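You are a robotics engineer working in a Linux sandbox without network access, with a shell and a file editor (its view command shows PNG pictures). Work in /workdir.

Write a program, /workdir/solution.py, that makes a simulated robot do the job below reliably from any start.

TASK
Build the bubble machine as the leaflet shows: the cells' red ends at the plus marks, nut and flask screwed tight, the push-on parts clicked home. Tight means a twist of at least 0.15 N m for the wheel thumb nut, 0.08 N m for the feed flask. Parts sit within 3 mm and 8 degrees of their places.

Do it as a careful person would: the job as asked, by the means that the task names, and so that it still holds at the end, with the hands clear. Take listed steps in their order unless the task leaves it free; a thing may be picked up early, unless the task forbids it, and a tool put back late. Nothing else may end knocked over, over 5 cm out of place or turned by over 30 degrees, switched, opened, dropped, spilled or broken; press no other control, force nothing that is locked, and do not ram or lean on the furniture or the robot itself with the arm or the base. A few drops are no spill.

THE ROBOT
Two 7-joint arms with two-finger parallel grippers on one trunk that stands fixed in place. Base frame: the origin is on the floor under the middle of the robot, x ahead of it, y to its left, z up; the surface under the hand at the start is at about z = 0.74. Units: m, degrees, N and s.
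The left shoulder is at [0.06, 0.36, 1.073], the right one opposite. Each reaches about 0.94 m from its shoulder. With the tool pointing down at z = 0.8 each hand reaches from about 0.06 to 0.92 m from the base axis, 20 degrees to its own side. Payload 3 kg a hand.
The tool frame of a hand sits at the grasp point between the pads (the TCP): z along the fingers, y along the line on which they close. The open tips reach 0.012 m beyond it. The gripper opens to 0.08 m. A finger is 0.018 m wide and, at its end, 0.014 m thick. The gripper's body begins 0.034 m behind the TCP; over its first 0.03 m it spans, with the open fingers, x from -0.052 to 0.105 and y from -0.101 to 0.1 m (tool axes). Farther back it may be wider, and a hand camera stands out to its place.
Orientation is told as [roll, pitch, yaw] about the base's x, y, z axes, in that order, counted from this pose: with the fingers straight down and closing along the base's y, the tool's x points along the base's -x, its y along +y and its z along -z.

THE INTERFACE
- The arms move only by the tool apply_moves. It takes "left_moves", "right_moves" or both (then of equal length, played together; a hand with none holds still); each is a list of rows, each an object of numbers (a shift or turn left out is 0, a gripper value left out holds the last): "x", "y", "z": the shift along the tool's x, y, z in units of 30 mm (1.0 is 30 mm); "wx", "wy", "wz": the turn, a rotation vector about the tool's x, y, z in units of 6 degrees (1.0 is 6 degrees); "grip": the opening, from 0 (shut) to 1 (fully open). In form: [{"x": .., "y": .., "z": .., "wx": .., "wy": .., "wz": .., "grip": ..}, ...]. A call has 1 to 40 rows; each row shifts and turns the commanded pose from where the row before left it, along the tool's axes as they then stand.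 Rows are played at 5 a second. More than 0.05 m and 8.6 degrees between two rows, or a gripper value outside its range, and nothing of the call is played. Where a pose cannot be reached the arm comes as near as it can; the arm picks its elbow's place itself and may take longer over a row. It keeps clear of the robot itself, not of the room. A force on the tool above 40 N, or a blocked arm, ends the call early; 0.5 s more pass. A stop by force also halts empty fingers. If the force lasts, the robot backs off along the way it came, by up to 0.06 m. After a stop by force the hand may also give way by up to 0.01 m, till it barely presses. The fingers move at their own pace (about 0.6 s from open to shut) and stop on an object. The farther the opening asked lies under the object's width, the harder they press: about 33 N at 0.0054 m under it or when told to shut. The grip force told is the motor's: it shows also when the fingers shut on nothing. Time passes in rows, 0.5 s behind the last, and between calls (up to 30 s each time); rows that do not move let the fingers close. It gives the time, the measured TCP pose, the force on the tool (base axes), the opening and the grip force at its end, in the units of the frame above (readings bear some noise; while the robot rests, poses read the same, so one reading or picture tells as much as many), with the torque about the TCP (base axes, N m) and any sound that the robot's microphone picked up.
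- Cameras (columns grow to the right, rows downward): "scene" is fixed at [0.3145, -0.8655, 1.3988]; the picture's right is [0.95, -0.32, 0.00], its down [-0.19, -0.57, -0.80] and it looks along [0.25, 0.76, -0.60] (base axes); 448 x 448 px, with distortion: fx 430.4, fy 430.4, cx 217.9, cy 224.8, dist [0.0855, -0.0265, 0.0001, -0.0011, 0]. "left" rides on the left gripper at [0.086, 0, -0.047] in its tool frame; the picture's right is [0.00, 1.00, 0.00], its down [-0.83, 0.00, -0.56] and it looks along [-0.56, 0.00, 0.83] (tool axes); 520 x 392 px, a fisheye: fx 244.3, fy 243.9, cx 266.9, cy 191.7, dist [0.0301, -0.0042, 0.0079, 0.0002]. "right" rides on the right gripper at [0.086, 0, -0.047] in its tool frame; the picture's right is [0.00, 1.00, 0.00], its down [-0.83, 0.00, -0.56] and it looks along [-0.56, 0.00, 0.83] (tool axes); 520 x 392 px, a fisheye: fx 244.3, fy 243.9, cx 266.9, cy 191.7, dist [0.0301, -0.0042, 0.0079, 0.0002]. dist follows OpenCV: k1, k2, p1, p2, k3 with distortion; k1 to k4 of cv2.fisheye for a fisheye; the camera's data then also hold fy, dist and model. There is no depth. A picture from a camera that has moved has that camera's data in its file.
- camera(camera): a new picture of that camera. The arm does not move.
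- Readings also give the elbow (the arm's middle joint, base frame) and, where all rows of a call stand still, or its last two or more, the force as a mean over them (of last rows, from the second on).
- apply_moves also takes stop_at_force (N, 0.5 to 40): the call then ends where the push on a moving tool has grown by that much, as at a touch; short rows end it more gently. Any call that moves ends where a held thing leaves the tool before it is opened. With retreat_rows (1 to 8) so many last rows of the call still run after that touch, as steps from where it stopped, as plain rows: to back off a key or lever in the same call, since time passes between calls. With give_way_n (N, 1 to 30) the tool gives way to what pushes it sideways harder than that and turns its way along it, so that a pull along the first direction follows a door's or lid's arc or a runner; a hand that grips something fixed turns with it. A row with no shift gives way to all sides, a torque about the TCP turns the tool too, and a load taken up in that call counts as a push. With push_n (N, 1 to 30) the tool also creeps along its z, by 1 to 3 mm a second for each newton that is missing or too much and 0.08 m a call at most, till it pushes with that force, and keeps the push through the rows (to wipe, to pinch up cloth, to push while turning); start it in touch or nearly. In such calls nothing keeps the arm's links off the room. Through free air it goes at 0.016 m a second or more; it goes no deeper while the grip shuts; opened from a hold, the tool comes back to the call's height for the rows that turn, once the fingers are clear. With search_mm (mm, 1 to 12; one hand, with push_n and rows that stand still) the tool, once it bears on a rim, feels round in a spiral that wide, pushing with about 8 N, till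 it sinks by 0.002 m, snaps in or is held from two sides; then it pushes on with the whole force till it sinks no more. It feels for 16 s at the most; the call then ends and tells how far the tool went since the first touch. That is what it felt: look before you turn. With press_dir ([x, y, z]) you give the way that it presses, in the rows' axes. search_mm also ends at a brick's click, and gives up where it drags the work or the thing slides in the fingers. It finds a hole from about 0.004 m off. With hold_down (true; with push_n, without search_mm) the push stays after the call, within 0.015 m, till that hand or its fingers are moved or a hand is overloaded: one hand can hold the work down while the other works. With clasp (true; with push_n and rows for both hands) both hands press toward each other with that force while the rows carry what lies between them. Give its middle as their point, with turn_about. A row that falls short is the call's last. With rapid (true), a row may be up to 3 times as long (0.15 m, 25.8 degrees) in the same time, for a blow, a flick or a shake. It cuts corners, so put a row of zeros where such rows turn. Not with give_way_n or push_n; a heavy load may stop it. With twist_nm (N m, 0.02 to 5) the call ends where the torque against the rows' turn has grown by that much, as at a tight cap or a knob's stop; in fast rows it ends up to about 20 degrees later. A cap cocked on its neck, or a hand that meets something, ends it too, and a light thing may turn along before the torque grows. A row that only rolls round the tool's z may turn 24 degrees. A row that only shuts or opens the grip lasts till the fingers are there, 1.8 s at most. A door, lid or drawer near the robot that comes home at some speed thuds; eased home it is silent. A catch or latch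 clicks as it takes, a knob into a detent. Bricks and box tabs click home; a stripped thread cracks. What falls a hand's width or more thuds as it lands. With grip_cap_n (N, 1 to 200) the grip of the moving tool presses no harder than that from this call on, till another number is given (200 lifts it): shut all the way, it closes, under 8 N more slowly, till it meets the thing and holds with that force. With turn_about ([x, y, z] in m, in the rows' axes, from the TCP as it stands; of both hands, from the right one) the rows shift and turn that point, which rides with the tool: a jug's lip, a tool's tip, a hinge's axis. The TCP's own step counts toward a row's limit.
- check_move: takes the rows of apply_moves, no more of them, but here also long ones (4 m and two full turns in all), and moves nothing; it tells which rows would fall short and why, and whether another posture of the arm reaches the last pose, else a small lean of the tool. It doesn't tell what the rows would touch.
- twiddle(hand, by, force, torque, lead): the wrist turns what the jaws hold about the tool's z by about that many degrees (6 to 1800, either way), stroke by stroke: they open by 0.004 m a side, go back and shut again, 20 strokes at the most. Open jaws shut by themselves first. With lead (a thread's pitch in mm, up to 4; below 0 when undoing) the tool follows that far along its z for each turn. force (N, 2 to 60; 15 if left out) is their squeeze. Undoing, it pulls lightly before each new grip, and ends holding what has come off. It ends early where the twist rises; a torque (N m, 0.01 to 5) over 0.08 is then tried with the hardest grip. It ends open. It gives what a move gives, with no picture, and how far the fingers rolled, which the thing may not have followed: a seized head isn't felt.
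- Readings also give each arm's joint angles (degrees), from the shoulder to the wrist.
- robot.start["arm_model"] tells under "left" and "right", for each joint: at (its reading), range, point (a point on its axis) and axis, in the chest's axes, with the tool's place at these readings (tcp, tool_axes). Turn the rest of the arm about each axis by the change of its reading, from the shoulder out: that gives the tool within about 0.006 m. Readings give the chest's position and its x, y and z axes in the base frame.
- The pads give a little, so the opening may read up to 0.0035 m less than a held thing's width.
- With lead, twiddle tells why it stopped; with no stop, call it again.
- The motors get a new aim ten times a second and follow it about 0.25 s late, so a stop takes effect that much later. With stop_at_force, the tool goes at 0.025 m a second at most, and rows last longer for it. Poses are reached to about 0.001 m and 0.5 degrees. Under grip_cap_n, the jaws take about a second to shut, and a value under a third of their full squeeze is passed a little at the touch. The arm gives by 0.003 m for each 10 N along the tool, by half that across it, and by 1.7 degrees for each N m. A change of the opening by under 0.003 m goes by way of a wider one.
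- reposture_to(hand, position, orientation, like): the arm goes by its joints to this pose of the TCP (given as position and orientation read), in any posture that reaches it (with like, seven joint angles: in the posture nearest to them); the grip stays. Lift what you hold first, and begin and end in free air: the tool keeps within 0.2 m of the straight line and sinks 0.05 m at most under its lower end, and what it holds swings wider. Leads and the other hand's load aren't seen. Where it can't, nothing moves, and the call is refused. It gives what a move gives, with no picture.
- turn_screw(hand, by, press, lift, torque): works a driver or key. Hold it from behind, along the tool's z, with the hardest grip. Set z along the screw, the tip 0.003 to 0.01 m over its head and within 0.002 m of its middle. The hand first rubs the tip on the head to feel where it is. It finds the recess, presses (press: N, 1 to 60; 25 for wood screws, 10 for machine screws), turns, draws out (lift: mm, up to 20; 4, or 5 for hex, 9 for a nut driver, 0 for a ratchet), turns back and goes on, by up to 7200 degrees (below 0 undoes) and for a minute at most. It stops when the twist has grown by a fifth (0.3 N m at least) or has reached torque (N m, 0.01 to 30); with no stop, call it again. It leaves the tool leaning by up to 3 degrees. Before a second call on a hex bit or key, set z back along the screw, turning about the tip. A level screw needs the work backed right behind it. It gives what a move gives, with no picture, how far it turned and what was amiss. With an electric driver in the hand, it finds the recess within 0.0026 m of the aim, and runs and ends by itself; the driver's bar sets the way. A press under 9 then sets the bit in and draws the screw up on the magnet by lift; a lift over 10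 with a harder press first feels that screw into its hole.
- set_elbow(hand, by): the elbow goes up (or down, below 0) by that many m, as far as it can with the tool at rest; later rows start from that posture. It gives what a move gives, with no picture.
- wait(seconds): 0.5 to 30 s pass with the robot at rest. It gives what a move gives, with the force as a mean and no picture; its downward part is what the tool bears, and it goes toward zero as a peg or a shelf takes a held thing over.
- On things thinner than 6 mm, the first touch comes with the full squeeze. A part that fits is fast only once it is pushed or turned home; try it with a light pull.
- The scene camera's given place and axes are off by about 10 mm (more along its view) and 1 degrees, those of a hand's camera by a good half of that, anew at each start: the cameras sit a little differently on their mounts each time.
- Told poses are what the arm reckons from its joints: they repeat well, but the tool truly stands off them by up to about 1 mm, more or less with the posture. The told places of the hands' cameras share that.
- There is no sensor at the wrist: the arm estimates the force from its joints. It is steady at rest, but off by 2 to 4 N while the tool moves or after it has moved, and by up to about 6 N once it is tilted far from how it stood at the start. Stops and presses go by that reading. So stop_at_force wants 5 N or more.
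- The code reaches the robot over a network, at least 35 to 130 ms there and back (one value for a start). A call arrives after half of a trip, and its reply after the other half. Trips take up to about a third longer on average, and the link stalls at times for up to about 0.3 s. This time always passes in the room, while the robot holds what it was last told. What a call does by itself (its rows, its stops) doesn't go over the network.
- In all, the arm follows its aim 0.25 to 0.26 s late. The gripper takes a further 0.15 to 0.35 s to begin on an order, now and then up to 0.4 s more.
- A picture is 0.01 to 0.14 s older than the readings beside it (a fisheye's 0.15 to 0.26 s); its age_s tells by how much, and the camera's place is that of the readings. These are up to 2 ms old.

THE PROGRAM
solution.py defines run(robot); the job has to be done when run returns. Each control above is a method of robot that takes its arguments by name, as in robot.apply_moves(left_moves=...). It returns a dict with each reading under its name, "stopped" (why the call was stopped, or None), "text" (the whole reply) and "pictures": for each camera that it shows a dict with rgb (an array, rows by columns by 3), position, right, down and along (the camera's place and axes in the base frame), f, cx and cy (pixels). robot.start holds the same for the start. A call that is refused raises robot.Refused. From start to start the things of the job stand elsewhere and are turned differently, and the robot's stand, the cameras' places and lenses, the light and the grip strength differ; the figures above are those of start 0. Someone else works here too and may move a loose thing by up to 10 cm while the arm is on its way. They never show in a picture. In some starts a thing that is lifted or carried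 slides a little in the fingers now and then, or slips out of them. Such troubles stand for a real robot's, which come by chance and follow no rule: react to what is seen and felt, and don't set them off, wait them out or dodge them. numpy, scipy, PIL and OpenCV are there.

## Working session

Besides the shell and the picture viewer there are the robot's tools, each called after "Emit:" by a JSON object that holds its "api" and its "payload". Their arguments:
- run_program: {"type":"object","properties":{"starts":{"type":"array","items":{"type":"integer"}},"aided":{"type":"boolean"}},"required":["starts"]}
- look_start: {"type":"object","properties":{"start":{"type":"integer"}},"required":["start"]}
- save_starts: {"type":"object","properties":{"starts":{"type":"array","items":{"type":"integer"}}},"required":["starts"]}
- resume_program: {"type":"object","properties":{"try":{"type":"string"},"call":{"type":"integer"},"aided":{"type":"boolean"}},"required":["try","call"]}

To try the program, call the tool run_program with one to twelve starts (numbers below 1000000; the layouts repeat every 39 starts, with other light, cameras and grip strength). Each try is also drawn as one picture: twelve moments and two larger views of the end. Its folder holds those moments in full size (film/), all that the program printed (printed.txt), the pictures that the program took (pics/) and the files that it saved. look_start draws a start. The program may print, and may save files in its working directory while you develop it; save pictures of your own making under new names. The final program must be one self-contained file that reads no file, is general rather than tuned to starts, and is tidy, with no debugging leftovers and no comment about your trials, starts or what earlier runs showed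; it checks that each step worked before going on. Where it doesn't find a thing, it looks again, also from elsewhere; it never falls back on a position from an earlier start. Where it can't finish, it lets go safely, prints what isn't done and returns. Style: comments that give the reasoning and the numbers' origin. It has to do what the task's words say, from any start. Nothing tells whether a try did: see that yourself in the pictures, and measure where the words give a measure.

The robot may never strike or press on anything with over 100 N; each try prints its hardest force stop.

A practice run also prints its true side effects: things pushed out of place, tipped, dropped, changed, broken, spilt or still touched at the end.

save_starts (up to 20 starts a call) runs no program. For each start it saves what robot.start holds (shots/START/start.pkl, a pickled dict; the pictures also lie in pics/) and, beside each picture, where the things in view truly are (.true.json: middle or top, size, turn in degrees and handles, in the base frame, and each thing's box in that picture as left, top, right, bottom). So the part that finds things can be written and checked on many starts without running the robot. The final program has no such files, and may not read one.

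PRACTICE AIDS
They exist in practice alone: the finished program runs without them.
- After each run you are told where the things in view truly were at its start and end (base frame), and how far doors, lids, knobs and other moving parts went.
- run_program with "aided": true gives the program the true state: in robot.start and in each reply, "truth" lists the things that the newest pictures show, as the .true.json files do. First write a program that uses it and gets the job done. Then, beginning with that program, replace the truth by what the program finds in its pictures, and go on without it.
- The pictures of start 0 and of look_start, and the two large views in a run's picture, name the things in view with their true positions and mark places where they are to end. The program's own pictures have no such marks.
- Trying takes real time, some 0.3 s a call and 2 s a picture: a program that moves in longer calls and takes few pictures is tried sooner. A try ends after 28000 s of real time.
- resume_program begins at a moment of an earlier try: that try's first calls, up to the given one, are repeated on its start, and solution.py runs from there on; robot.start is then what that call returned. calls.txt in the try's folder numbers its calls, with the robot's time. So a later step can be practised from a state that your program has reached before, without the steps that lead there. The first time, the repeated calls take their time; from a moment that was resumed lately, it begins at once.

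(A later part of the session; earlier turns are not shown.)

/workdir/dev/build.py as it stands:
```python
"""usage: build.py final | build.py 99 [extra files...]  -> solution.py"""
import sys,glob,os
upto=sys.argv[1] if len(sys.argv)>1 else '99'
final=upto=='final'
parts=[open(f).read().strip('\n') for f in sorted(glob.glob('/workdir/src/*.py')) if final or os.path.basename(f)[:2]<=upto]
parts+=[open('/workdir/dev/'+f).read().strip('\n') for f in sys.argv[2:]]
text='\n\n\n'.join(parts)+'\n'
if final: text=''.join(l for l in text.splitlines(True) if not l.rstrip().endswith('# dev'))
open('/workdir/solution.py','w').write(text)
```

```bash
cd /workdir; cat dev/s9.py; python dev/lint.py | grep -v shadows; awk 'length>120' solution.py; wc -l solution.py
```

```text
from rp import *
import base64,subprocess
S=cached('020_start203');B=S.bench
while (step:=B.open_step())[0]!='flask':
    kind,parent,seats=step;p=next(p for p in B.parts if p.kind==kind and p.parent is None);n=min(seats)
    p.parent,p.number=parent,n;B.place(p,parent.pose@seats[n])
B.named('flask').pose=None;v=S.V(569,.032);B.measure_base(v);B.measure_mounted(B.named('hub'),v)
st=[(t.pose,t.seat,None if t.parent is None else t.parent.kind,t.number) for t in (B.base,B.leaflet,*B.parts)]
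blob=base64.b64encode(pickle.dumps((st,B.top,B.inside,[(h.lens.error,h.lens.table_hue) for h in S.hands])))
src=''.join(open(f).read()+'\n\n' for f in sorted(glob.glob('/workdir/src/*.py')))
src='\n'.join(l for l in src.split('\n') if not l.endswith('# dev') or l.strip().startswith('note(') and 'hub_truth' not in l and 'view.n' not in l and 'before' not in l)
src+='''
def note(*a):
    np.set_printoptions(precision=1,suppress=True);print(*[round(x,2) if isinstance(x,float) else x for x in a])
def extra(r): return str([l for l in r["text"].splitlines() if "heard" in l])+str(r["stopped"])[:20]
def run(robot):
    import pickle,base64
    st,top,ins,ls=pickle.loads(base64.b64decode(%r))
    robot.start["pictures"]={s:robot.camera(camera=s)["pictures"][s] for s in ("left","right")}
    f=Fitter(robot);B=f.bench;B.top,B.inside=top,ins
    for t,(p,s,par,n) in zip((B.base,B.leaflet,*B.parts),st): t.pose,t.seat,t.number=p,s,n;t.parent=B.named(par) if par else None
    for h,(e,u) in zip(f.hands,ls): h.lens.error,h.lens.table_hue=e,u
    hand=f.hands[1];fl=B.named("flask");rest=resting("flask",UPRIGHT,0,0,0)
    tool=frame(np.array(KINDS["flask"].grip)*MM,rest[:3,:3].T@HAND_DOWN);g=Grasp(inverse(tool),34,rest,rest)
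    hand.part,hand.hold,hand.width=fl,g.hold,hand.opening
    print("pop" in robot.start["text"],[k for k in robot.start if "left" not in k and "right" not in k])
    print(extra(hand.press(8)))
    B.named("arm").parent=None
    f.recover(Errand(hand,fl,g,Stop(0,hand.pose),Stop(0,hand.pose),0))
    f.build();print([str(p) for p in f.review()]);f.leave()
'''%blob
open('/workdir/solution.py','w').write(src)
2489 lines
2488 solution.py
```

```bash
cd /workdir; cp -r src dev/src_023; cp solution.py dev/final_023.py; cd dev; sed -i 's/    hand.part,hand.hold,hand.width=fl,g.hold,hand.opening/    hand.part,hand.hold,hand.width=fl,g.hold,hand.opening;fl.last_seen=np.array([.69,.26,.77])/' s9.py; python s9.py; tail -22 ../solution.py | cut -c1-200
```

```text
    print(f"Not in place: {', '.join(undone)}." if undone else "The bubble machine is built.")



def note(*a):
    np.set_printoptions(precision=1,suppress=True);print(*[round(x,2) if isinstance(x,float) else x for x in a])
def extra(r): return str([l for l in r["text"].splitlines() if "heard" in l])+str(r["stopped"])[:20]
def run(robot):
    import pickle,base64
    st,top,ins,ls=pickle.loads(base64.b64decode(b'gASVLwcBAAAAAAAoXZQoKIwWbnVtcHkuX2NvcmUubXVsdGlhcnJheZSMDF9yZWNvbnN0cnVjdJSTlIwFbnVtcHmUjAduZGFycmF5lJOUSwCFlEMBYpSHlFKUKEsBSwRLBIaUaASMBWR0eXBllJOUjA
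    robot.start["pictures"]={s:robot.camera(camera=s)["pictures"][s] for s in ("left","right")}
    f=Fitter(robot);B=f.bench;B.top,B.inside=top,ins
    for t,(p,s,par,n) in zip((B.base,B.leaflet,*B.parts),st): t.pose,t.seat,t.number=p,s,n;t.parent=B.named(par) if par else None
    for h,(e,u) in zip(f.hands,ls): h.lens.error,h.lens.table_hue=e,u
    hand=f.hands[1];fl=B.named("flask");rest=resting("flask",UPRIGHT,0,0,0)
    tool=frame(np.array(KINDS["flask"].grip)*MM,rest[:3,:3].T@HAND_DOWN);g=Grasp(inverse(tool),34,rest,rest)
    hand.part,hand.hold,hand.width=fl,g.hold,hand.opening;fl.last_seen=np.array([.69,.26,.77])
    print("pop" in robot.start["text"],[k for k in robot.start if "left" not in k and "right" not in k])
    print(extra(hand.press(8)))
    B.named("arm").parent=None
    f.recover(Errand(hand,fl,g,Stop(0,hand.pose),Stop(0,hand.pose),0))
    f.build();print([str(p) for p in f.review()]);f.leave()
```

Emit:
{"api": "resume_program", "payload": {"try": "020_start203", "call": 527}}

```text
start 203: the program crashed; ended at 2400 s after 386 calls; force stops 0; side effects: none; picture: runs/023_start203/film.png
truly, at the start (base frame, m): machine base middle [0.503, 0.029, 0.792], turned -85.0 degrees; battery cell middle [0.477, 0.36, 0.747], turned 2.0 degrees; battery cell middle [0.5, 0.388, 0.747], turned 171.0 degrees; wheel gearbox middle [0.593, 0.313, 0.785], turned -80.0 degrees; drip dish middle [0.634, 0.408, 0.753], turned -135.0 degrees; foam wick middle [0.326, 0.042, 0.766], turned -55.0 degrees; bubble wand middle [0.523, -0.187, 0.747], turned 98.0 degrees; bubble wand middle [0.388, -0.27, 0.747], turned -156.0 degrees; bubble wand middle [0.389, -0.363, 0.747], turned -102.0 degrees; bubble wand middle [0.373, -0.091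, 0.747], turned 106.0 degrees; bubble wand middle [0.506, -0.286, 0.747], turned 177.0 degrees; bubble wand middle [0.703, -0.276, 0.747], turned 153.0 degrees; wheel hub middle [0.698, -0.127, 0.749], turned 101.0 degrees; battery cover middle [0.386, 0.13, 0.75], turned -88.0 degrees; speed knob middle [0.365, -0.19, 0.749], turned 45.0 degrees; fan motor middle [0.71, 0.073, 0.759], turned -118.0 degrees
truly, at the end (base frame, m): machine base middle [0.503, 0.029, 0.792], turned -85.0 degrees; wheel gearbox middle [0.527, 0.043, 0.805], turned -84.0 degrees; drip dish middle [0.534, -0.031, 0.773], turned -143.0 degrees; foam wick middle [0.535, -0.031, 0.79], turned -87.0 degrees; bubble wand middle [0.523, 0.101, 0.829], turned 94.0 degrees; bubble wand middle [0.479, 0.01, 0.829], turned -146.0 degrees; bubble wand middle [0.475, 0.069, 0.829], turned 154.0 degrees; bubble wand middle [0.576, 0.075, 0.829], turned 34.0 degrees; bubble wand middle [0.531, -0.015, 0.829], turned -86.0 degrees; bubble wand middle [0.579, 0.017, 0.829], turned -26.0 degrees; wheel hub middle [0.527, 0.043, 0.827], turned 154.0 degrees; battery cover middle [0.459, 0.037, 0.77], turned -85.0 degrees; speed knob middle [0.451, 0.135, 0.769], turned 47.0 degrees; fan middle [0.521, 0.117, 0.798], turned -157.0 degrees; air duct middle [0.521, 0.117, 0.788], turned 80.0 degrees; wheel thumb nut middle [0.527, 0.043, 0.844], turned -97.0 degrees
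]None [ 92.7 -27.7  29.3 171.3  -7.6  21.3 -51.3]
the left hand couldn't reach its goal; trying again
TROUBLE the left hand couldn't reach its goal
arm RELAY left 12.22 5.94 40 32 [-129.2   67.6  769.4] [515.8 501.1 808.6] 57.66 58.5 18 69.0 0.0
  short 160.12 []None [ 95.8 -27.3  26.8 168.7  -0.6  27.1 -47.6]
  short 160.34 []None [ 95.8 -27.3  26.8 168.7  -0.7  27.1 -47.7]
  UNTANGLE left [ 63.5 -98.8  35.7 173.7  36.3  92.7 -61.3] [  14.9  162.7 1061.3]
    now [-32.3 -33.   -1.5 152.4  -0.7  60.6 -33. ] [ 359.9  560.3 1059.7]
  short 196.26 []None [ 78.8 -22.3  39.2 162.8  12.5  68.4  24.6]
the left hand couldn't reach its goal; trying again
TROUBLE the left hand couldn't reach its goal
arm RELAY right 12.47 8.03 51 43 [-106.8  128.9  764.1] [ 439.6 -251.5  796.6] 50.43 49.0 29 71.0 0.0
  short 154.68 []None [ 50.3  14.5  41.8 133.7  16.4  63.4  50.1]
  short 154.44 []None [ 50.3  14.5  41.8 133.8  16.5  63.3  50.1]
  UNTANGLE right [ 16.8 -47.5 -45.2 150.1 -33.7  71.   -5.1] [ 358.7 -560.2 1061.5]
    now [-32.4 -33.   -1.3 152.2  -0.6  60.8 -33.1] [ 359.9 -560.  1060.3]
  short 154.16 []None [-39.8 -17.1 131.  131.9  36.8  72.3  34.4]
the right hand couldn't reach its goal; trying again
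TROUBLE the right hand couldn't reach its goal
arm RELAY right 13.59 7.52 51 43 [-110.6  123.4  767.1] [ 441.  -234.8  792.8] 56.82 49.0 29 71.0 0.0
  UNTANGLE right [ -4.6 -37.1 -27.2 151.7 -17.8  63.4 -18.7] [ 359.6 -559.6 1060.6]
    now [-32.5 -32.9  -1.2 152.2  -0.5  60.7 -33.3] [ 360.3 -560.1 1060.5]
  short 174.58 []None [ 48.8  21.9  50.  127.   -3.6  75.2  49.6]
  short 174.71 []None [ 48.8  21.9  50.  127.   -3.6  75.2  49.6]
  UNTANGLE right [ 14.  -46.  -43.5 150.7 -31.7  69.3  -7. ] [ 357.5 -561.4 1059.9]
    now [-32.5 -33.   -1.3 152.3  -0.6  60.7 -33.4] [ 359.7 -560.  1059.6]
  short 179.49 []None [ 75.6  14.3  22.  128.3   5.8  74.4  41.3]
the right hand couldn't reach its goal; trying again
TROUBLE the right hand couldn't reach its goal
Traceback (most recent call last):
  File "solution.py", line 2535, in run
    f.build();print([str(p) for p in f.review()]);f.leave()
    ~~~~~~~^^
  File "solution.py", line 2468, in build
    raise Trouble(f"{bench.named(kind)} couldn't be mounted")
<run_path>.Trouble: the feed arm couldn't be mounted
```

```bash
cd /workdir; python dev/build.py final; cut -c1-200 runs/023_start203/printed.txt | head -50; grep -n "popped" -r src
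```

```text
True ['stopped', 'text', 'clock', 'chest position', 'chest axes', 'heard', 'pictures', 'arm_model']
[]None
  hold 0.73 1.08 -1.35 [ 0.4  0.   0.2 -0.1 -0.9  0.1] 33.0
  set down [-0.   0.3  9.3]
  locate flask 0.73 [661.  343.8 777.6]
arm mount right 2.47 2.47 31.8 31.8 [539.1 -81.8 846.1] [539.1 -81.8 846.1] 0.02 0.02 17.8 0.0 0.0
  hover 0.0 (array([13. , 10.1,  0. ]), 4.26886823125797e-06)
  edges 0.19 (array([-0.5,  3.2,  0. ]), 0.5742185867745025)
the feed arm isn't where it was; trying again
TROUBLE the feed arm isn't where it was
  locate arm 0.41 [526.9 -95.5 960. ]
  locate arm 0.43 [ 307.5 -253.7  856.8]
  locate arm 0.59 [672.  325.1 748. ]
  neighbour flask 0.84 (array([0.3, 0.1, 0.1]), 0.0)
flask RELAY left 1.94 0.87 56 48 [666.2 343.5 778.2] [707.7 460.4 770.6] 15.0 15.0 34 0.0 0.0
  hover 0.89 (array([-0.9, -0.2,  0. ]), 0.0)
  grip 33.1 27.7 [ 0.3  0.1 -0.3 -4.4 -3.5 -3. ]
  gone arm -0.37
  hold 0.92 -0.7 -4.42 [  0.   -0.   -1.1   0.4 -77.2  13.7] 33.1
  set down [ 1.4 -1.2  8.9]
  locate flask 0.77 [705.2 465.3 778. ]
  locate arm 0.54 [794.  360.2 887.1]
  locate arm 0.46 [897.6 283.4 755.7]
  locate arm 0.33 [942.4 251.  748. ]
  locate arm 0.29 [ 870.3 -107.9  756.9]
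NO ERRAND arm
  locate arm 0.44 [336.  259.5 748. ]
arm RELAY left 9.36 4.72 51 43 [231.  177.  815.7] [518.5 366.3 801.2] 61.78 55.5 29 57.0 0.0
  hover 0.0 (array([  7.2, -13. ,   0. ]), 1.2074182697257333e-06)
  edges 0.07 (array([3.7, 1.2, 0. ]), 0.3709030116271262)
the feed arm isn't where it was; trying again
TROUBLE the feed arm isn't where it was
  locate arm 0.33 [255.6 164.9 748. ]
  locate arm 0.46 [  89.2 -101.   853.4]
arm RELAY left 8.8 4.72 51 43 [  95.1 -141.8  869.8] [455.9 389.4 776.8] 59.44 61.5 29 36.0 0.0
  hover 0.0 (array([ 13., -13.,   0.]), 0.0)
  edges 0.23 (array([-13.2,  -1.5,   0. ]), 3.212507299353746)
the feed arm isn't where it was; trying again
TROUBLE the feed arm isn't where it was
  locate arm 0.4 [ 218.6 -165.4  778.2]
  locate arm 0.48 [-113.5  100.5  758. ]
  UNTANGLE left [ -9.6 -36.1 -22.8 152.1 -14.8  62.4 -21.2] [ 358.2  560.3 1060.7]
    now [-32.5 -33.1  -1.3 152.4  -0.6  60.6 -33. ] [ 359.6  560.1 1060. ]
arm RELAY left 12.75 5.26 51 43 [-111.7  137.7  766.8] [528.4 370.9 803.2] 56.6 56.5 29 71.0 0.0
  short 164.2 []None [ 76.5  -8.4  29.  166.  -97.   13.3 -12.7]
  short 164.75 []None [ 76.5  -8.8  29.  166.2 -96.   13.  -13.5]
  UNTANGLE left [ 76.5  -9.1  29.  166.3 -95.5  12.8 -14.1] [-50.4  43.2 861.5]
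    now [-32.7 -32.9  -1.1 152.1  -0.6  61.  -33.4] [ 359.7  560.5 1060.4]
  short 203.75 []None [ 92.7 -27.7  29.3 171.3  -7.6  21.3 -51.3]
the left hand couldn't reach its goal; trying again
src/70_fitter.py:246:        hand.part, hand.width, hand.popped = part, hand.opening, False
src/70_fitter.py:336:        if "torque asked" in str(reply["stopped"]) and rolled > to_go / 2 and not hand.popped:
src/70_fitter.py:363:            if self.slide_home(hand, goal) and (not kind.torque or not hand.popped and self.screw_tight(hand, goal)):
src/70_fitter.py:365:            if hand.popped and parent.kind in KINDS and KINDS[parent.kind].snaps:
src/60_hand.py:47:        self.popped = False             # whether a snap has been heard to spring open since it took that part
src/60_hand.py:166:        self.popped |= "pop" in reply["text"]
```

View /workdir/runs/023_start203/film.png

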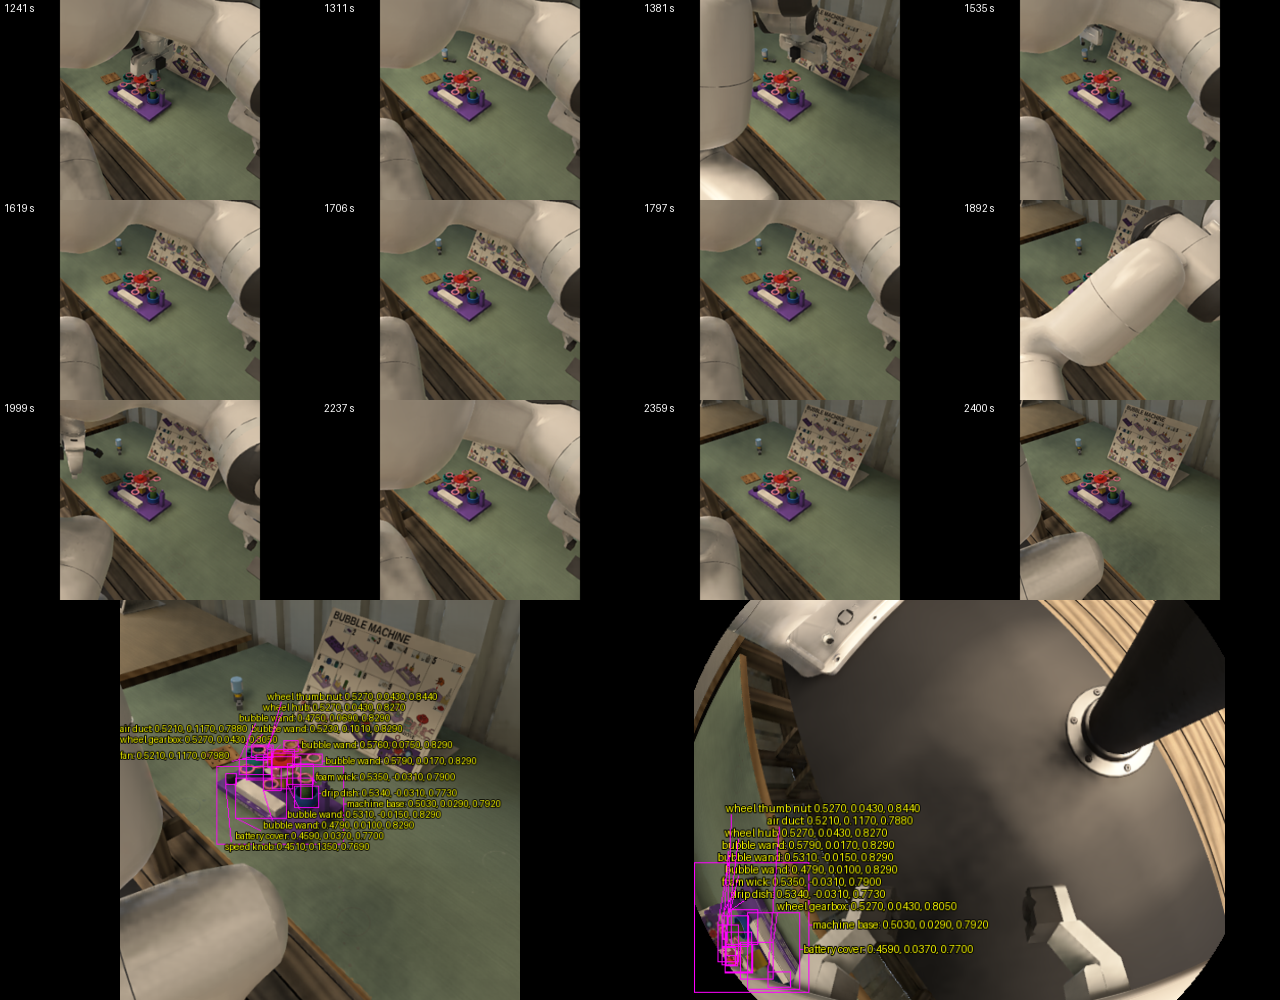

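```bash
cd /workdir; cat src/70_fitter.py
```

```text
# ---------------------------------------------------------------- getting about and looking

# A round of lookouts over one half of the table, as far as a hand reaches: x, |y| and the wrist's turn. They lie 0.3 m
# apart, which is about what one view shows clearly.
TOUR = ((0.35, 0.15, 100), (0.35, 0.5, -30), (0.6, 0.58, 100), (0.85, 0.4, -30), (0.85, 0.1, 100), (0.6, 0.3, -30))


class Scout:
    """The robot at its bench, as far as it travels and looks for things."""

    def __init__(self, robot):
        readings = dict(robot.start)
        self.robot, self.bench = robot, Bench()
        self.hands = [Hand(robot, side, readings) for side in ("right", "left")]

    def route(self, hand, goal):
        """A line of poses from straight over the hand to straight over a goal that clears all things by 20 mm.

        A part is carried as low as that allows, so that it can't fall far. An empty hand stays over the tallest loose
        part, wherever that may have been put.
        """
        line, points = [hand.aim, *hand.path([hand.aim, goal], 0.015, 6, ease=False)], self.bench.cloud()
        if hand.aim[:3, 2] @ goal[:3, 2] < 0.85:        # from one tilt to quite another it passes upright
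            half = line[len(line) // 2]
            half = tool_pose(half[:3, 3], split_turn(half[:3, :3])[0])
            line = [hand.aim, *hand.path([hand.aim, half, goal], 0.015, 6, ease=False)]
        tree, ends = KDTree(points), [hand.aim[2, 3], goal[2, 3]]

        def at(pose, height):
            return hand.within_reach(raised(pose, height - pose[2, 3]), 5 * MM)

        def clear(pose):
            # room() looks no farther than the fingertips, so it is asked 25 mm lower as well.
            rooms = [room(pose, points), room(raised(pose, -25 * MM), points) + 15, over_table(pose, FULL_OPENING),
                     hand.wrist_room(pose, points)]
            if hand.part:
                skin = carry(pose @ hand.hold, hand.part.shape.skin[::3])
                rooms += [tree.query(skin)[0].min() / MM, (skin[:, 2].min() - TABLE_Z) / MM]
            return min(rooms) > 20

        heights = np.linspace(*np.maximum(ends, TABLE_Z + 0.12), len(line))
        if hand.part:
            heights = np.r_[ends[0], np.full(len(line) - 2, min(ends)), ends[1]]
        for i, pose in enumerate(line):
            while heights[i] < 1.1 and not clear(at(pose, heights[i])):
                heights[i] += 0.01
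        # It goes up once and down once, by ramps of 45 degrees that begin a step early.
        heights = np.minimum(np.maximum.accumulate(heights), np.maximum.accumulate(heights[::-1])[::-1])
        along = np.arange(len(line)) * np.linalg.norm((goal - hand.aim)[:2, 3]) / len(line)
        heights = (heights - np.maximum(abs(along - along[:, None]) - 0.02, 0)).max(axis=1)
        return [at(pose, height) for pose, height in zip(line, heights)]

    def travel(self, hand, goal, opening=None):
        """Takes a hand to a pose. Among the things it comes down slowly, feeling for one that was put in its way."""
        # A posture that has gone far awry is put right beforehand, and any other once the arm keeps falling short.
        for limit in (math.inf if hand.part else 100, 60, 0):
            if hand.awry() > limit:
                hand.untangle()
            line = self.route(hand, goal)
            low = goal[2, 3] < min(TABLE_Z + 0.17, line[-1][2, 3] - 5 * MM)
            legs = [line[0], line] if low else [line[0], line, goal]
            reply = hand.move(*legs, pace=STEADY if hand.part else BRISK, opening=opening)
            if not reply["stopped"]:
                hand.raise_elbow()
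                if low and gap(hand.pose, line[-1])[0] < 4 * MM:
                    reply = hand.move(goal, pace=STEADY, stop_at_force=1.5 * TOUCH)
            if reply["stopped"]:
                raise Trouble(f"the {hand.side} hand was {reply['stopped']}")
            if gap(hand.pose, goal)[0] < 4 * MM:
                return
            note("  short", gap(hand.pose, goal)[0] / MM, extra(reply), hand.read("joint angles"))  # dev
        raise Trouble(f"the {hand.side} hand couldn't reach its goal")

    def rest(self, hand):
        if gap(hand.aim, hand.rest)[0] > 0.02:
            self.travel(hand, hand.rest)

    def go(self, hand, goal, opening=None):
        """Takes a hand to a pose, once the other is out of the way."""
        for other in self.hands:
            if other is not hand:
                self.rest(other)
        self.travel(hand, goal, opening)

    def look_at(self, point, height=0.25, wrist=0.0, pitch=0.0, hand=None):
        """A view of a point from a camera about so high over it, or from as near as the hand may go."""
        hand = hand or self.hands[int(point[1] > 0)]
        axes = tool_pose((0, 0, 0), hand.easy_yaw(np.array(point)) + SIDES[hand.side] * wrist, pitch)
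        # The clear part of the picture has its middle 25 degrees from the tool's z.
        sight = axes[:3, :3] @ turn("y", -25) @ UP
        eye = np.array([*point, TABLE_Z][:3]) + sight * height / sight[2]
        pose = shifted(axes, eye - carry(axes, CAMERA_MOUNT[:3, 3]))
        pose[0, 3] = max(pose[0, 3], 0.3)           # clear of the robot's trunk
        points = self.bench.cloud()
        while room(raised(hand.within_reach(pose), -30 * MM), points) < 30:
            pose = raised(pose, 0.02)
        self.go(hand, hand.within_reach(pose), FULL_OPENING)
        return hand.look()

    def survey(self):
        """Finds the base, calibrates both cameras on it, and finds the leaflet and the parts."""
        bench = self.bench
        views = [View(self.robot.start["pictures"][hand.side], hand.lens, hand.pose, hand.opening * MM)
                 for hand in self.hands]
        for view in views:
            view.gauge_cast()
        for point in ((0.62, -0.05), (0.5, -0.25), (0.5, 0.15), (0.8, -0.1)):
            views.append(self.look_at(point, 0.4, 0, hand=self.hands[0]))
            bench.base.pose = find_plate(views)
            if bench.base.pose is not None:
                break
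        else:
            raise Trouble("the base wasn't found")
        bench.leaflet.pose = find_leaflet(views, bench.base.pose)
        for hand in self.hands:
            views += self.calibrate_camera(hand)
            for x, y in ((0.15, 0.2), (0.15, 0.42), (-0.1, 0.42), (-0.1, 0.2)):
                views.append(self.look_at(bench.base.pose[:2, 3] + (x, SIDES[hand.side] * y), 0.27, 45, hand=hand))
        bench.leaflet.pose = find_leaflet(views, bench.base.pose)
        bench.chart_top(views)
        bench.search(views)
        for part in bench.parts:            # till it is found, a part is in the way unawares
            if part.pose is None:
                self.find(part, needed=part.loose)

    def calibrate_camera(self, hand):
        """Looks at the base from four sides to find how the camera sits on the hand, and returns the views."""
        base = self.bench.base
        for _ in range(3):
            views = [self.look_at(base.pose[:2, 3], height, wrist, pitch, hand)
                     for height, wrist, pitch in ((0.22, -65, 0), (0.2, 0, 15), (0.26, 45, -15), (0.22, 95, 0))]
            pose = find_plate(views[1:2])
            pose, _ = calibrate(views, SHAPES["plate"], base.pose if pose is None else pose, (16, 12, 8, 5, 3, 2))
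            pose, agreed = calibrate(views, base.shape, right_way_round(views, pose), (4, 3, 2, 2, 2))
            note("calibrated", hand.side, agreed, pose[:3, 3] / MM, yaw_of(pose), twist_of(hand.lens.error) / MM)  # dev
            if agreed > 0.6:
                base.pose = pose
                return views
            hand.lens.error = np.eye(4)
            pose = find_plate(views[-1:])
            base.pose = base.pose if pose is None else pose
        raise Trouble(f"the {hand.side} camera couldn't be calibrated")

    def find_base(self):
        """Finds the base again after it has been moved, with all that is mounted on it."""
        bench, base = self.bench, self.bench.base
        for wrist in (0, 80, -60):
            views = [self.look_at(base.middle[:2], 0.33, wrist + more) for more in (0, 40)]
            flat = upright(*base.pose[:2, 3], TABLE_Z, yaw_of(base.pose))
            pose = match(views, SHAPES["plate"], [flat @ upright(0, 0, 0, yaw) for yaw in range(-45, 46, 3)], 0.12)[1]
            before = base.pose
            bench.place(base, fit(views, SHAPES["plate"], pose, FLAT, reaches=(8, 5, 3, 2))[0])
            if bench.measure_base(views[-1]):
                return
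            bench.place(base, before)
        raise Trouble("the base wasn't found again")

    def look_round(self, point, wrists, height=0.25, pitch=0.0):
        """Views of a point from several sides, as far as a hand gets there; things that have gone are noticed."""
        views = []
        for wrist in wrists:
            try:
                views.append(self.look_at(point, height, wrist, pitch))
                self.bench.notice(views[-1])
            except Trouble as trouble:
                print(f"{trouble}; looking from elsewhere")
        return views

    def look_closely(self, point):
        """Views of a point from close by and all round."""
        return self.look_round(point, (-110, 0, 110), 0.13, -12)

    def find(self, part, needed):
        """Looks for a part round where it was last seen, and all over the table if it is needed now."""
        last, views, tried = part.last_seen, [], []
        rounds = [] if last is None else [(last, [(last[:2], wrists)]) for wrists in ((-50, 70), (10, -110, 120))]
        if needed:
            rounds += [(None, [((x, side * y), (wrist,)) for x, y, wrist in TOUR]) for side in (-1, 1)]
        for near, lookouts in rounds:
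            views += [view for point, wrists in lookouts for view in self.look_round(point, wrists)]
            spot = self.bench.locate(part, views, near, tried) if views else None
            if spot is not None and len(close := self.look_closely(spot)) > 1:
                self.bench.identify(part, close, spot)
                if part.pose is not None:
                    return self.bench.measure_neighbours(part, close)
                views, tried = views + close, tried + [spot]
        part.last_seen = None


# ---------------------------------------------------------------- the work

class Fitter(Scout):
    """The robot at its bench, as it takes parts and mounts them."""

    def check_hold(self, hand, view):
        """Measures how the held part lies in the fingers, and returns whether the view shows that clearly.

        A slide along the fingers looks much like a shift toward the camera, so it is believed only where it is large.
        """
        shape, others, held, axes = hand.part.shape, self.bench.bodies(), view.tool @ hand.hold, view.tool[:3, :3]
        pose, agreed = max((fit([view], shape, shifted(held, slide * MM * axes[:, 2]), ALL_SIX, others,
                                (5, 3, 2, 2, 2, 2), axes, ((2 * MM, 0.3 * MM, 3 * MM), (0.005, 0.05, 0.05)))
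                            for slide in (0, 3, 6)), key=lambda found: evidence([view], shape, found[0], others))
        slide = (carry(pose, shape.middle) - carry(held, shape.middle)) @ axes[:, 2]
        swing = math.degrees(twist_of(pose @ inverse(held))[3:] @ axes[:, 1])
        if abs(slide) < 1.2 * MM and abs(swing) < 1.5:
            pose, agreed = fit([view], shape, held, ALL_SIX, others, (5, 3, 2, 2), axes,
                               ((2 * MM, 0.3 * MM, 0.4 * MM), (0.005, 0.01, 0.05)))
        note("  hold", agreed, slide / MM, swing, twist_of(inverse(view.tool) @ pose @ inverse(hand.hold)) / MM, hand.opening)  # dev
        if agreed > 0.3:
            hand.hold = inverse(view.tool) @ pose
        return agreed > 0.3

    def take(self, errand):
        """Looks at a part from close by and grips it; or returns False, where things lie otherwise than planned."""
        hand, part, grasp, bench = errand.hand, errand.part, errand.grasp, self.bench
        planned = part.pose
        behind = max(0.045, 0.03 - carry(grasp.hold, part.shape.crease_points)[:, 2].min())
        self.go(hand, backed(errand.take.tool, behind), errand.take.opening)
        view = hand.look()
        merit, pose = bench.measure(part, [view], [planned], 0.012)
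        note("  hover", merit, misfit(part.kind, pose, planned))  # dev
        if merit < 0.45:            # from a slant or in the hand's shadow its paint may fail, and then its edges decide
            pose, agreed = fit([view], part.shape, planned, FLAT, bench.bodies([part]))
            note("  edges", agreed, misfit(part.kind, pose, planned))  # dev
            if agreed < 0.65:
                part.lose()
                raise Trouble(f"{part} isn't where it was")
        part.pose = pose
        off, turned = misfit(part.kind, pose, planned)
        if bench.notice(view) or np.linalg.norm(off) > min(5, errand.take.room) or turned > 8:
            return False
        alike = min(pose @ repeats(part.kind), key=lambda same: gap(same, planned)[1])
        tool = (alike if KINDS[part.kind].repeat else pose) @ inverse(planned) @ errand.take.tool
        part.lose()
        hand.move(backed(tool, behind - 0.01), pace=GENTLE)
        if hand.feel(tool)["stopped"] and gap(hand.pose, tool)[0] > 2.5 * MM:
            raise Trouble(f"the fingers met something on their way down to {part}")
        hand.play([hand.aim], 0.0, grip_cap_n=KINDS[part.kind].squeeze)
        note("  grip", hand.opening, hand.read("grasp_force"), twist_of(inverse(tool) @ hand.pose) / MM)  # dev
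        # The pads give by up to 3.5 mm, and foam by some more.
        if not max(1, grasp.width - 5) < hand.opening < grasp.width + 1.5:
            hand.play([hand.aim], errand.take.opening)
            raise Trouble(f"the fingers didn't close on {part}")
        # Closing fingers bring the part to their middle and square to their pads.
        hand.part, hand.width, hand.popped = part, hand.opening, False
        hand.hold = shifted(grasp.hold, (inverse(hand.pose) @ tool)[:3, 3] * (1, 0, 1))
        arm_drop(hand)  # dev
        return True

    def lift(self, hand):
        """Lifts the held part gently, out of the rack, the stand or a socket."""
        reply = hand.move(raised(hand.aim, 25 * MM), pace=2 * GENTLE)
        if reply["stopped"]:
            raise Trouble(f"the {hand.side} hand was {reply['stopped']}")

    def let_go(self, hand, opening):
        """Opens the fingers and draws them back."""
        hand.part = None
        hand.play([hand.aim], opening)
        hand.move(backed(hand.aim, 0.045), pace=STEADY)

    def set_down(self, errand):
        """Sets the held part down on the table, by feel."""
        hand, part = errand.hand, errand.part
        self.lift(hand)
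        self.go(hand, raised(errand.end @ inverse(hand.hold), 0.03))
        view = hand.look()
        self.bench.notice(view, hand.load)
        clear = self.check_hold(hand, view)
        hand.feel(raised(errand.end @ inverse(hand.hold), -5 * MM))
        height = (hand.pose @ hand.hold - errand.end)[2, 3]
        note("  set down", (hand.pose @ hand.hold - errand.end)[:3, 3] / MM)  # dev
        part.pose = errand.end
        if errand.grasp.released is not errand.grasp.rest or not clear or abs(height) > 2.5 * MM:
            part.lose()
        self.let_go(hand, errand.leave.opening)

    def line_up(self, hand, parent, seat):
        """Brings the held part over its seat and measures both there."""
        bench, over = self.bench, (KINDS[hand.part.kind].depth + 14) * MM
        self.lift(hand)
        self.go(hand, raised(parent.pose @ seat @ inverse(hand.hold), over))
        view = hand.look()
        if not bench.measure_base(view, hand.load):
            bench.doubted = bench.base
            raise Trouble("the base isn't where it was")
        if not self.check_hold(hand, view):
            raise Trouble(f"{hand.part} has turned in the fingers")
        if parent is not bench.base and not bench.measure_mounted(parent, view, hand.load):
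            bench.doubted = parent
            raise Trouble(f"{parent} isn't where it was")

    def slide_home(self, hand, goal):
        """Lowers the held part into its seat and returns whether it went home; a screwed one only meets its thread."""
        kind = KINDS[hand.part.kind]

        def home():
            return (hand.pose - goal)[2, 3] / MM < (kind.depth - 4 if kind.torque else 2.5)

        def clicked(reply):
            note("   ", (hand.pose - goal)[:3, 3] / MM, hand.read("force"), extra(reply)[:110])  # dev
            return kind.snaps and ("snap" in reply["text"] or "click" in reply["text"])

        if hand.aim[2, 3] > goal[2, 3] + (kind.depth + 8) * MM:
            hand.move(raised(goal, (kind.depth + 8) * MM), raised(goal, (kind.depth + 4) * MM), pace=GENTLE)
        # Most snaps take under 14 N, and 8 N is the least push that stands clear of the force reading's wander.
        force = 14 if kind.snaps else 8
        # A stop comes 0.25 s late, which at the usual pace adds up to 20 N: on the feed arm's far end that can lever it
        # off its snap. So screwed parts come down at a quarter of that pace.
        done = clicked(hand.feel(raised(goal, -3 * MM), GENTLE / 4 if kind.torque else GENTLE))
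        # It may only have grazed the rim, so it is pushed straight on first: feeling round can drag the machine.
        if not done and (kind.snaps or not home()):
            done = clicked(hand.press(force))
        if not done and not home():
            done = clicked(hand.press(force, search_mm=3))
        if kind.snaps and not done:
            done = clicked(hand.press(25))
        return done or home()

    def screw_tight(self, hand, goal):
        """Turns the held nut or flask down its thread, and returns whether it is tight.

        One that binds before half the way, or levers off what it goes on, is undone and held again.
        """
        part, kind, rolled = hand.part, KINDS[hand.part.kind], 0
        to_go = 360 * (hand.pose - goal)[2, 3] / MM / kind.lead
        to_go *= dev_undo(part)  # dev
        hand.part = None            # the thread holds it from here on
        for _ in range(5):
            reply = hand.call("twiddle", hand=hand.side, by=1800, lead=kind.lead, torque=kind.torque)
            hand.aim, rolled = hand.pose, rolled + reply["fingers rolled"]
            note("  twiddle", to_go, (hand.pose - goal)[:3, 3] / MM, hand.read("force"), hand.opening, extra(reply), hub_truth(hand))  # dev
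            if reply["stopped"]:
                break
        if "torque asked" in str(reply["stopped"]) and rolled > to_go / 2 and not hand.popped:
            return True
        for _ in range(5):
            reply = hand.call("twiddle", hand=hand.side, by=-1800, lead=-kind.lead, torque=2 * kind.torque)
            hand.aim = hand.pose
            note("  undo", (hand.pose - goal)[:3, 3] / MM, hand.read("force"), hand.opening, extra(reply))  # dev
            if hand.opening < kind.width + 1.5:
                hand.part = part
                self.lift(hand)
                hand.unwind()
                return False
        raise Trouble(f"{part} turns neither tight nor loose")

    def mount(self, errand):
        """Puts the held part on its seat, lets go and checks by a picture that it sits there."""
        hand, part, bench = errand.hand, errand.part, self.bench
        kind, (_, parent, _) = KINDS[part.kind], bench.open_step()
        seat = inverse(parent.pose) @ errand.end
        # One that has dropped into its seat may have caught there, so it isn't pulled out but only pushed home.
        off, turned = misfit(part.kind, hand.pose @ hand.hold, errand.end)
        in_seat = math.hypot(*off[:2]) < 2 and off[2] < kind.depth - 4 and turned < 6
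        if in_seat:
            seat = min(seat @ repeats(part.kind), key=lambda same: gap(parent.pose @ same, hand.pose @ hand.hold)[1])
        for attempt in range(3):
            if attempt or not in_seat:
                self.line_up(hand, parent, seat)
            goal = parent.pose @ seat @ inverse(hand.hold)
            if self.slide_home(hand, goal) and (not kind.torque or not hand.popped and self.screw_tight(hand, goal)):
                break
            if hand.popped and parent.kind in KINDS and KINDS[parent.kind].snaps:
                parent.parent = None            # it lies loose on its seat, so its step is open again
                raise Trouble(f"{parent} has sprung off its snap")
        else:
            raise Trouble(f"{part} wouldn't go home")
        part.parent, part.number = parent, errand.number
        bench.place(part, parent.pose @ seat)
        self.let_go(hand, errand.leave.opening)
        if kind.torque:
            hand.unwind()
        view = hand.look()
        bench.measure_base(view)
        if parent is not bench.base:
            bench.measure_mounted(parent, view)
        if not bench.sits_right(part, [view]):
            self.inspect(part)

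    def inspect(self, part):
        """Looks at a mounted part from three sides. If it isn't on its seat, it counts as loose again."""
        views = self.look_closely(part.middle)
        if views and not self.bench.sits_right(part, views):
            print(f"{part} doesn't sit right")
            note("UNMOUNT", part.kind)  # dev
            self.bench.unmount(part)

    def settle_doubt(self):
        """Looks for the base or the mounted part that a view didn't show in its place."""
        if self.bench.doubted is self.bench.base:
            self.find_base()
        else:
            self.inspect(self.bench.doubted)
        self.bench.doubted = None

    def review(self):
        """Looks over the finished machine from three sides, and returns the parts that are missing from their seats."""
        bench, best = self.bench, {}
        dev_dump("review", state=dev_state(bench))  # dev
        for view in self.look_round(raised(bench.base.pose, 0.05)[:3, 3], (-110, 0, 110), 0.2):
            note("review", view.n)  # dev
            if bench.measure_base(view):
                bench.measure_mounted(bench.named("hub"), view)
                for part in bench.parts:
                    if part.parent and (agreed := bench.agreement(part, view)) is not None:
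                        best[part] = max(agreed, best.get(part, 0))
        note("review shares", *(f"{part.kind}:{agreed:.2f}" for part, agreed in best.items()))  # dev
        return [part for part, agreed in best.items() if agreed < PRESENT]

    def straighten_wheel(self):
        """Turns the free hub by a wand's socket till two of its pins lie along the base, as the leaflet shows."""
        bench, hub = self.bench, self.bench.named("hub")
        # The pads keep outside the nut's flange, which covers the inner third of the sockets.
        grasps = [Grasp(inverse(tool_pose((10 * MM, 0, 14 * MM), yaw)), KINDS["wand"].width) for yaw in (0, 180)]
        for _ in range(3):
            view = self.look_at(hub.middle, 0.155)
            if bench.measure_base(view):
                bench.measure_mounted(hub, view)
            # The strokes that screw the nut on turn the hub back the other way, by about 3 degrees in all.
            turned = wrap(yaw_of(inverse(bench.base.pose) @ hub.pose) + 3, 60)
            note("wheel", turned, hub_truth(self.hands[0]))  # dev
            if abs(turned) < 1.5:
                return
            planners = [Planner(self.hands, bench, part) for part in bench.parts if part.kind == "wand"]
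            stop, hand = min(((planner.best_stop(hand, planner.part.pose, grasp, LEAVING), hand)
                              for planner, hand, grasp in itertools.product(planners, self.hands, grasps)),
                             key=lambda option: option[0].cost)
            if stop.cost == math.inf:
                raise Trouble("no hand reaches the wheel")
            self.go(hand, backed(stop.tool, 0.03), stop.opening)
            if not hand.feel(stop.tool)["stopped"]:
                hand.play([hand.aim], 0.0, grip_cap_n=12)
                arc = [hub.pose @ upright(0, 0, 0, -share * turned) for share in np.linspace(0, 1, 5)[1:]]
                hand.move(*(pose @ inverse(hub.pose) @ stop.tool for pose in arc), pace=MM, stop_at_force=TOUCH)
                note("  turned", extra(hand.readings), hand.read("force"), hand.opening)  # dev
                bench.place(hub, arc[-1])
            self.let_go(hand, stop.opening)

    def recover(self, errand):
        """After trouble: sets down a part that is still held, and lifts the hand clear."""
        hand = errand.hand
        for _ in range(2):
            try:
                hand.call("wait", seconds=1.0)
                hand.aim = hand.pose
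                if hand.part:
                    aside = Planner(self.hands, self.bench, hand.part).set_down(hand, errand.grasp, errand.take)
                    if aside.leave.cost < math.inf:
                        self.set_down(aside)
                        if not self.bench.doubted:      # the fault may be in how it was thought to lie
                            aside.part.lose()
                        return
                break
            except Trouble as trouble:
                print(trouble)
                note("TROUBLE 2", trouble)  # dev
        self.free(hand)

    def free(self, hand):
        """Lifts a hand clear. What is still between its fingers is first set down on whatever is below."""
        hand.aim = hand.pose
        if hand.opening > 1 and hand.read("grasp_force") > 5:
            if hand.part:
                hand.part.lose(hand.pose[:3, 3])
            hand.part = None
            hand.feel(raised(hand.aim, TABLE_Z + FINGERTIPS * MM - hand.aim[2, 3]))
            hand.play([hand.aim], hand.opening + LEAVING[1])
        hand.move(backed(hand.aim, 0.045), pace=STEADY)

    def carry_out(self, errand):
        """Runs an errand, and puts things in order again if it goes wrong."""
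        note(errand.part.kind, "RELAY" if errand.number is None else "mount", errand.hand.side, errand.take.cost, errand.leave.cost, errand.take.opening, errand.leave.opening, errand.take.tool[:3, 3] / MM, errand.leave.tool[:3, 3] / MM, 180 - lean_of(errand.take.tool), 180 - lean_of(errand.leave.tool), errand.grasp.width, lean_of(errand.grasp.released), lean_of(errand.grasp.rest))  # dev
        stop = errand.take
        try:
            if self.take(errand):
                stop = errand.leave
                (self.set_down if errand.number is None else self.mount)(errand)
        except Trouble as trouble:
            print(f"{trouble}; trying again")
            self.bench.failures.append(stop.tool)
            note("TROUBLE", trouble)  # dev
            self.recover(errand)

    def choose_errand(self, kind, parent, seats, foresee):
        """The next errand of a step. Parts that lie on the machine go first, then those that it would grow over."""
        bench = self.bench
        seats = {number: parent.pose @ seat for number, seat in seats.items()}
        for part in bench.strays() + (in_shadow(self.hands, bench) if foresee else []):
            errand = next_errand(self.hands, bench, [part], seats if part.kind == kind else None)
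            if errand:
                return errand
        return next_errand(self.hands, bench, [part for part in bench.parts if part.kind == kind and part.loose], seats)

    def build(self):
        """Works through the leaflet's steps. Each part gets a few tries to spare for detours and mishaps."""
        bench, tries = self.bench, collections.Counter()
        while step := bench.open_step():
            kind, _, seats = step
            tries[kind, len(seats)] += 1
            if tries[kind, len(seats)] > 12:
                if dev_skip(bench, step): continue  # dev
                raise Trouble(f"{bench.named(kind)} couldn't be mounted")
            try:
                if bench.doubted:
                    self.settle_doubt()
                    continue
                for part in bench.parts:
                    if part.pose is None:
                        self.find(part, needed=part.kind == kind)
                if kind == "nut":
                    self.straighten_wheel()
                # Gearbox and hub are where the machine grows higher and wider than the hand's body passes.
                errand = self.choose_errand(*step, foresee=kind in ("gearbox", "hub") and tries[kind, 1] < 6)
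                if errand is None:
                    # What can't be taken as it is thought to lie gets another look.
                    tries[kind, len(seats)] += 3
                    note("NO ERRAND", kind)  # dev
                    for part in bench.things():
                        if part.kind == kind and part.loose:
                            part.lose()
                else:
                    self.carry_out(errand)
            except (Trouble, self.robot.Refused) as trouble:
                print(f"{trouble}; trying again")
                note("TROUBLE 3", trouble)  # dev
                for hand in self.hands:
                    self.free(hand)
        dev_end(self)  # dev

    def leave(self):
        """Takes both hands out of the way, empty."""
        for hand in self.hands:
            with contextlib.suppress(Trouble, self.robot.Refused):
                self.free(hand)
                self.rest(hand)


def run(robot):
    robot = Recorder(robot)  # dev
    fitter, askew = Fitter(robot), []
    try:
        fitter.survey()
        fitter.build()
        askew = fitter.review()
    except (Trouble, robot.Refused) as trouble:
        print(f"Stopped: {trouble}")
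    finally:
        fitter.leave()
    undone = [KINDS[part.kind].name for part in fitter.bench.parts if part.loose or part in askew]
    print(f"Not in place: {', '.join(undone)}." if undone else "The bubble machine is built.")
```

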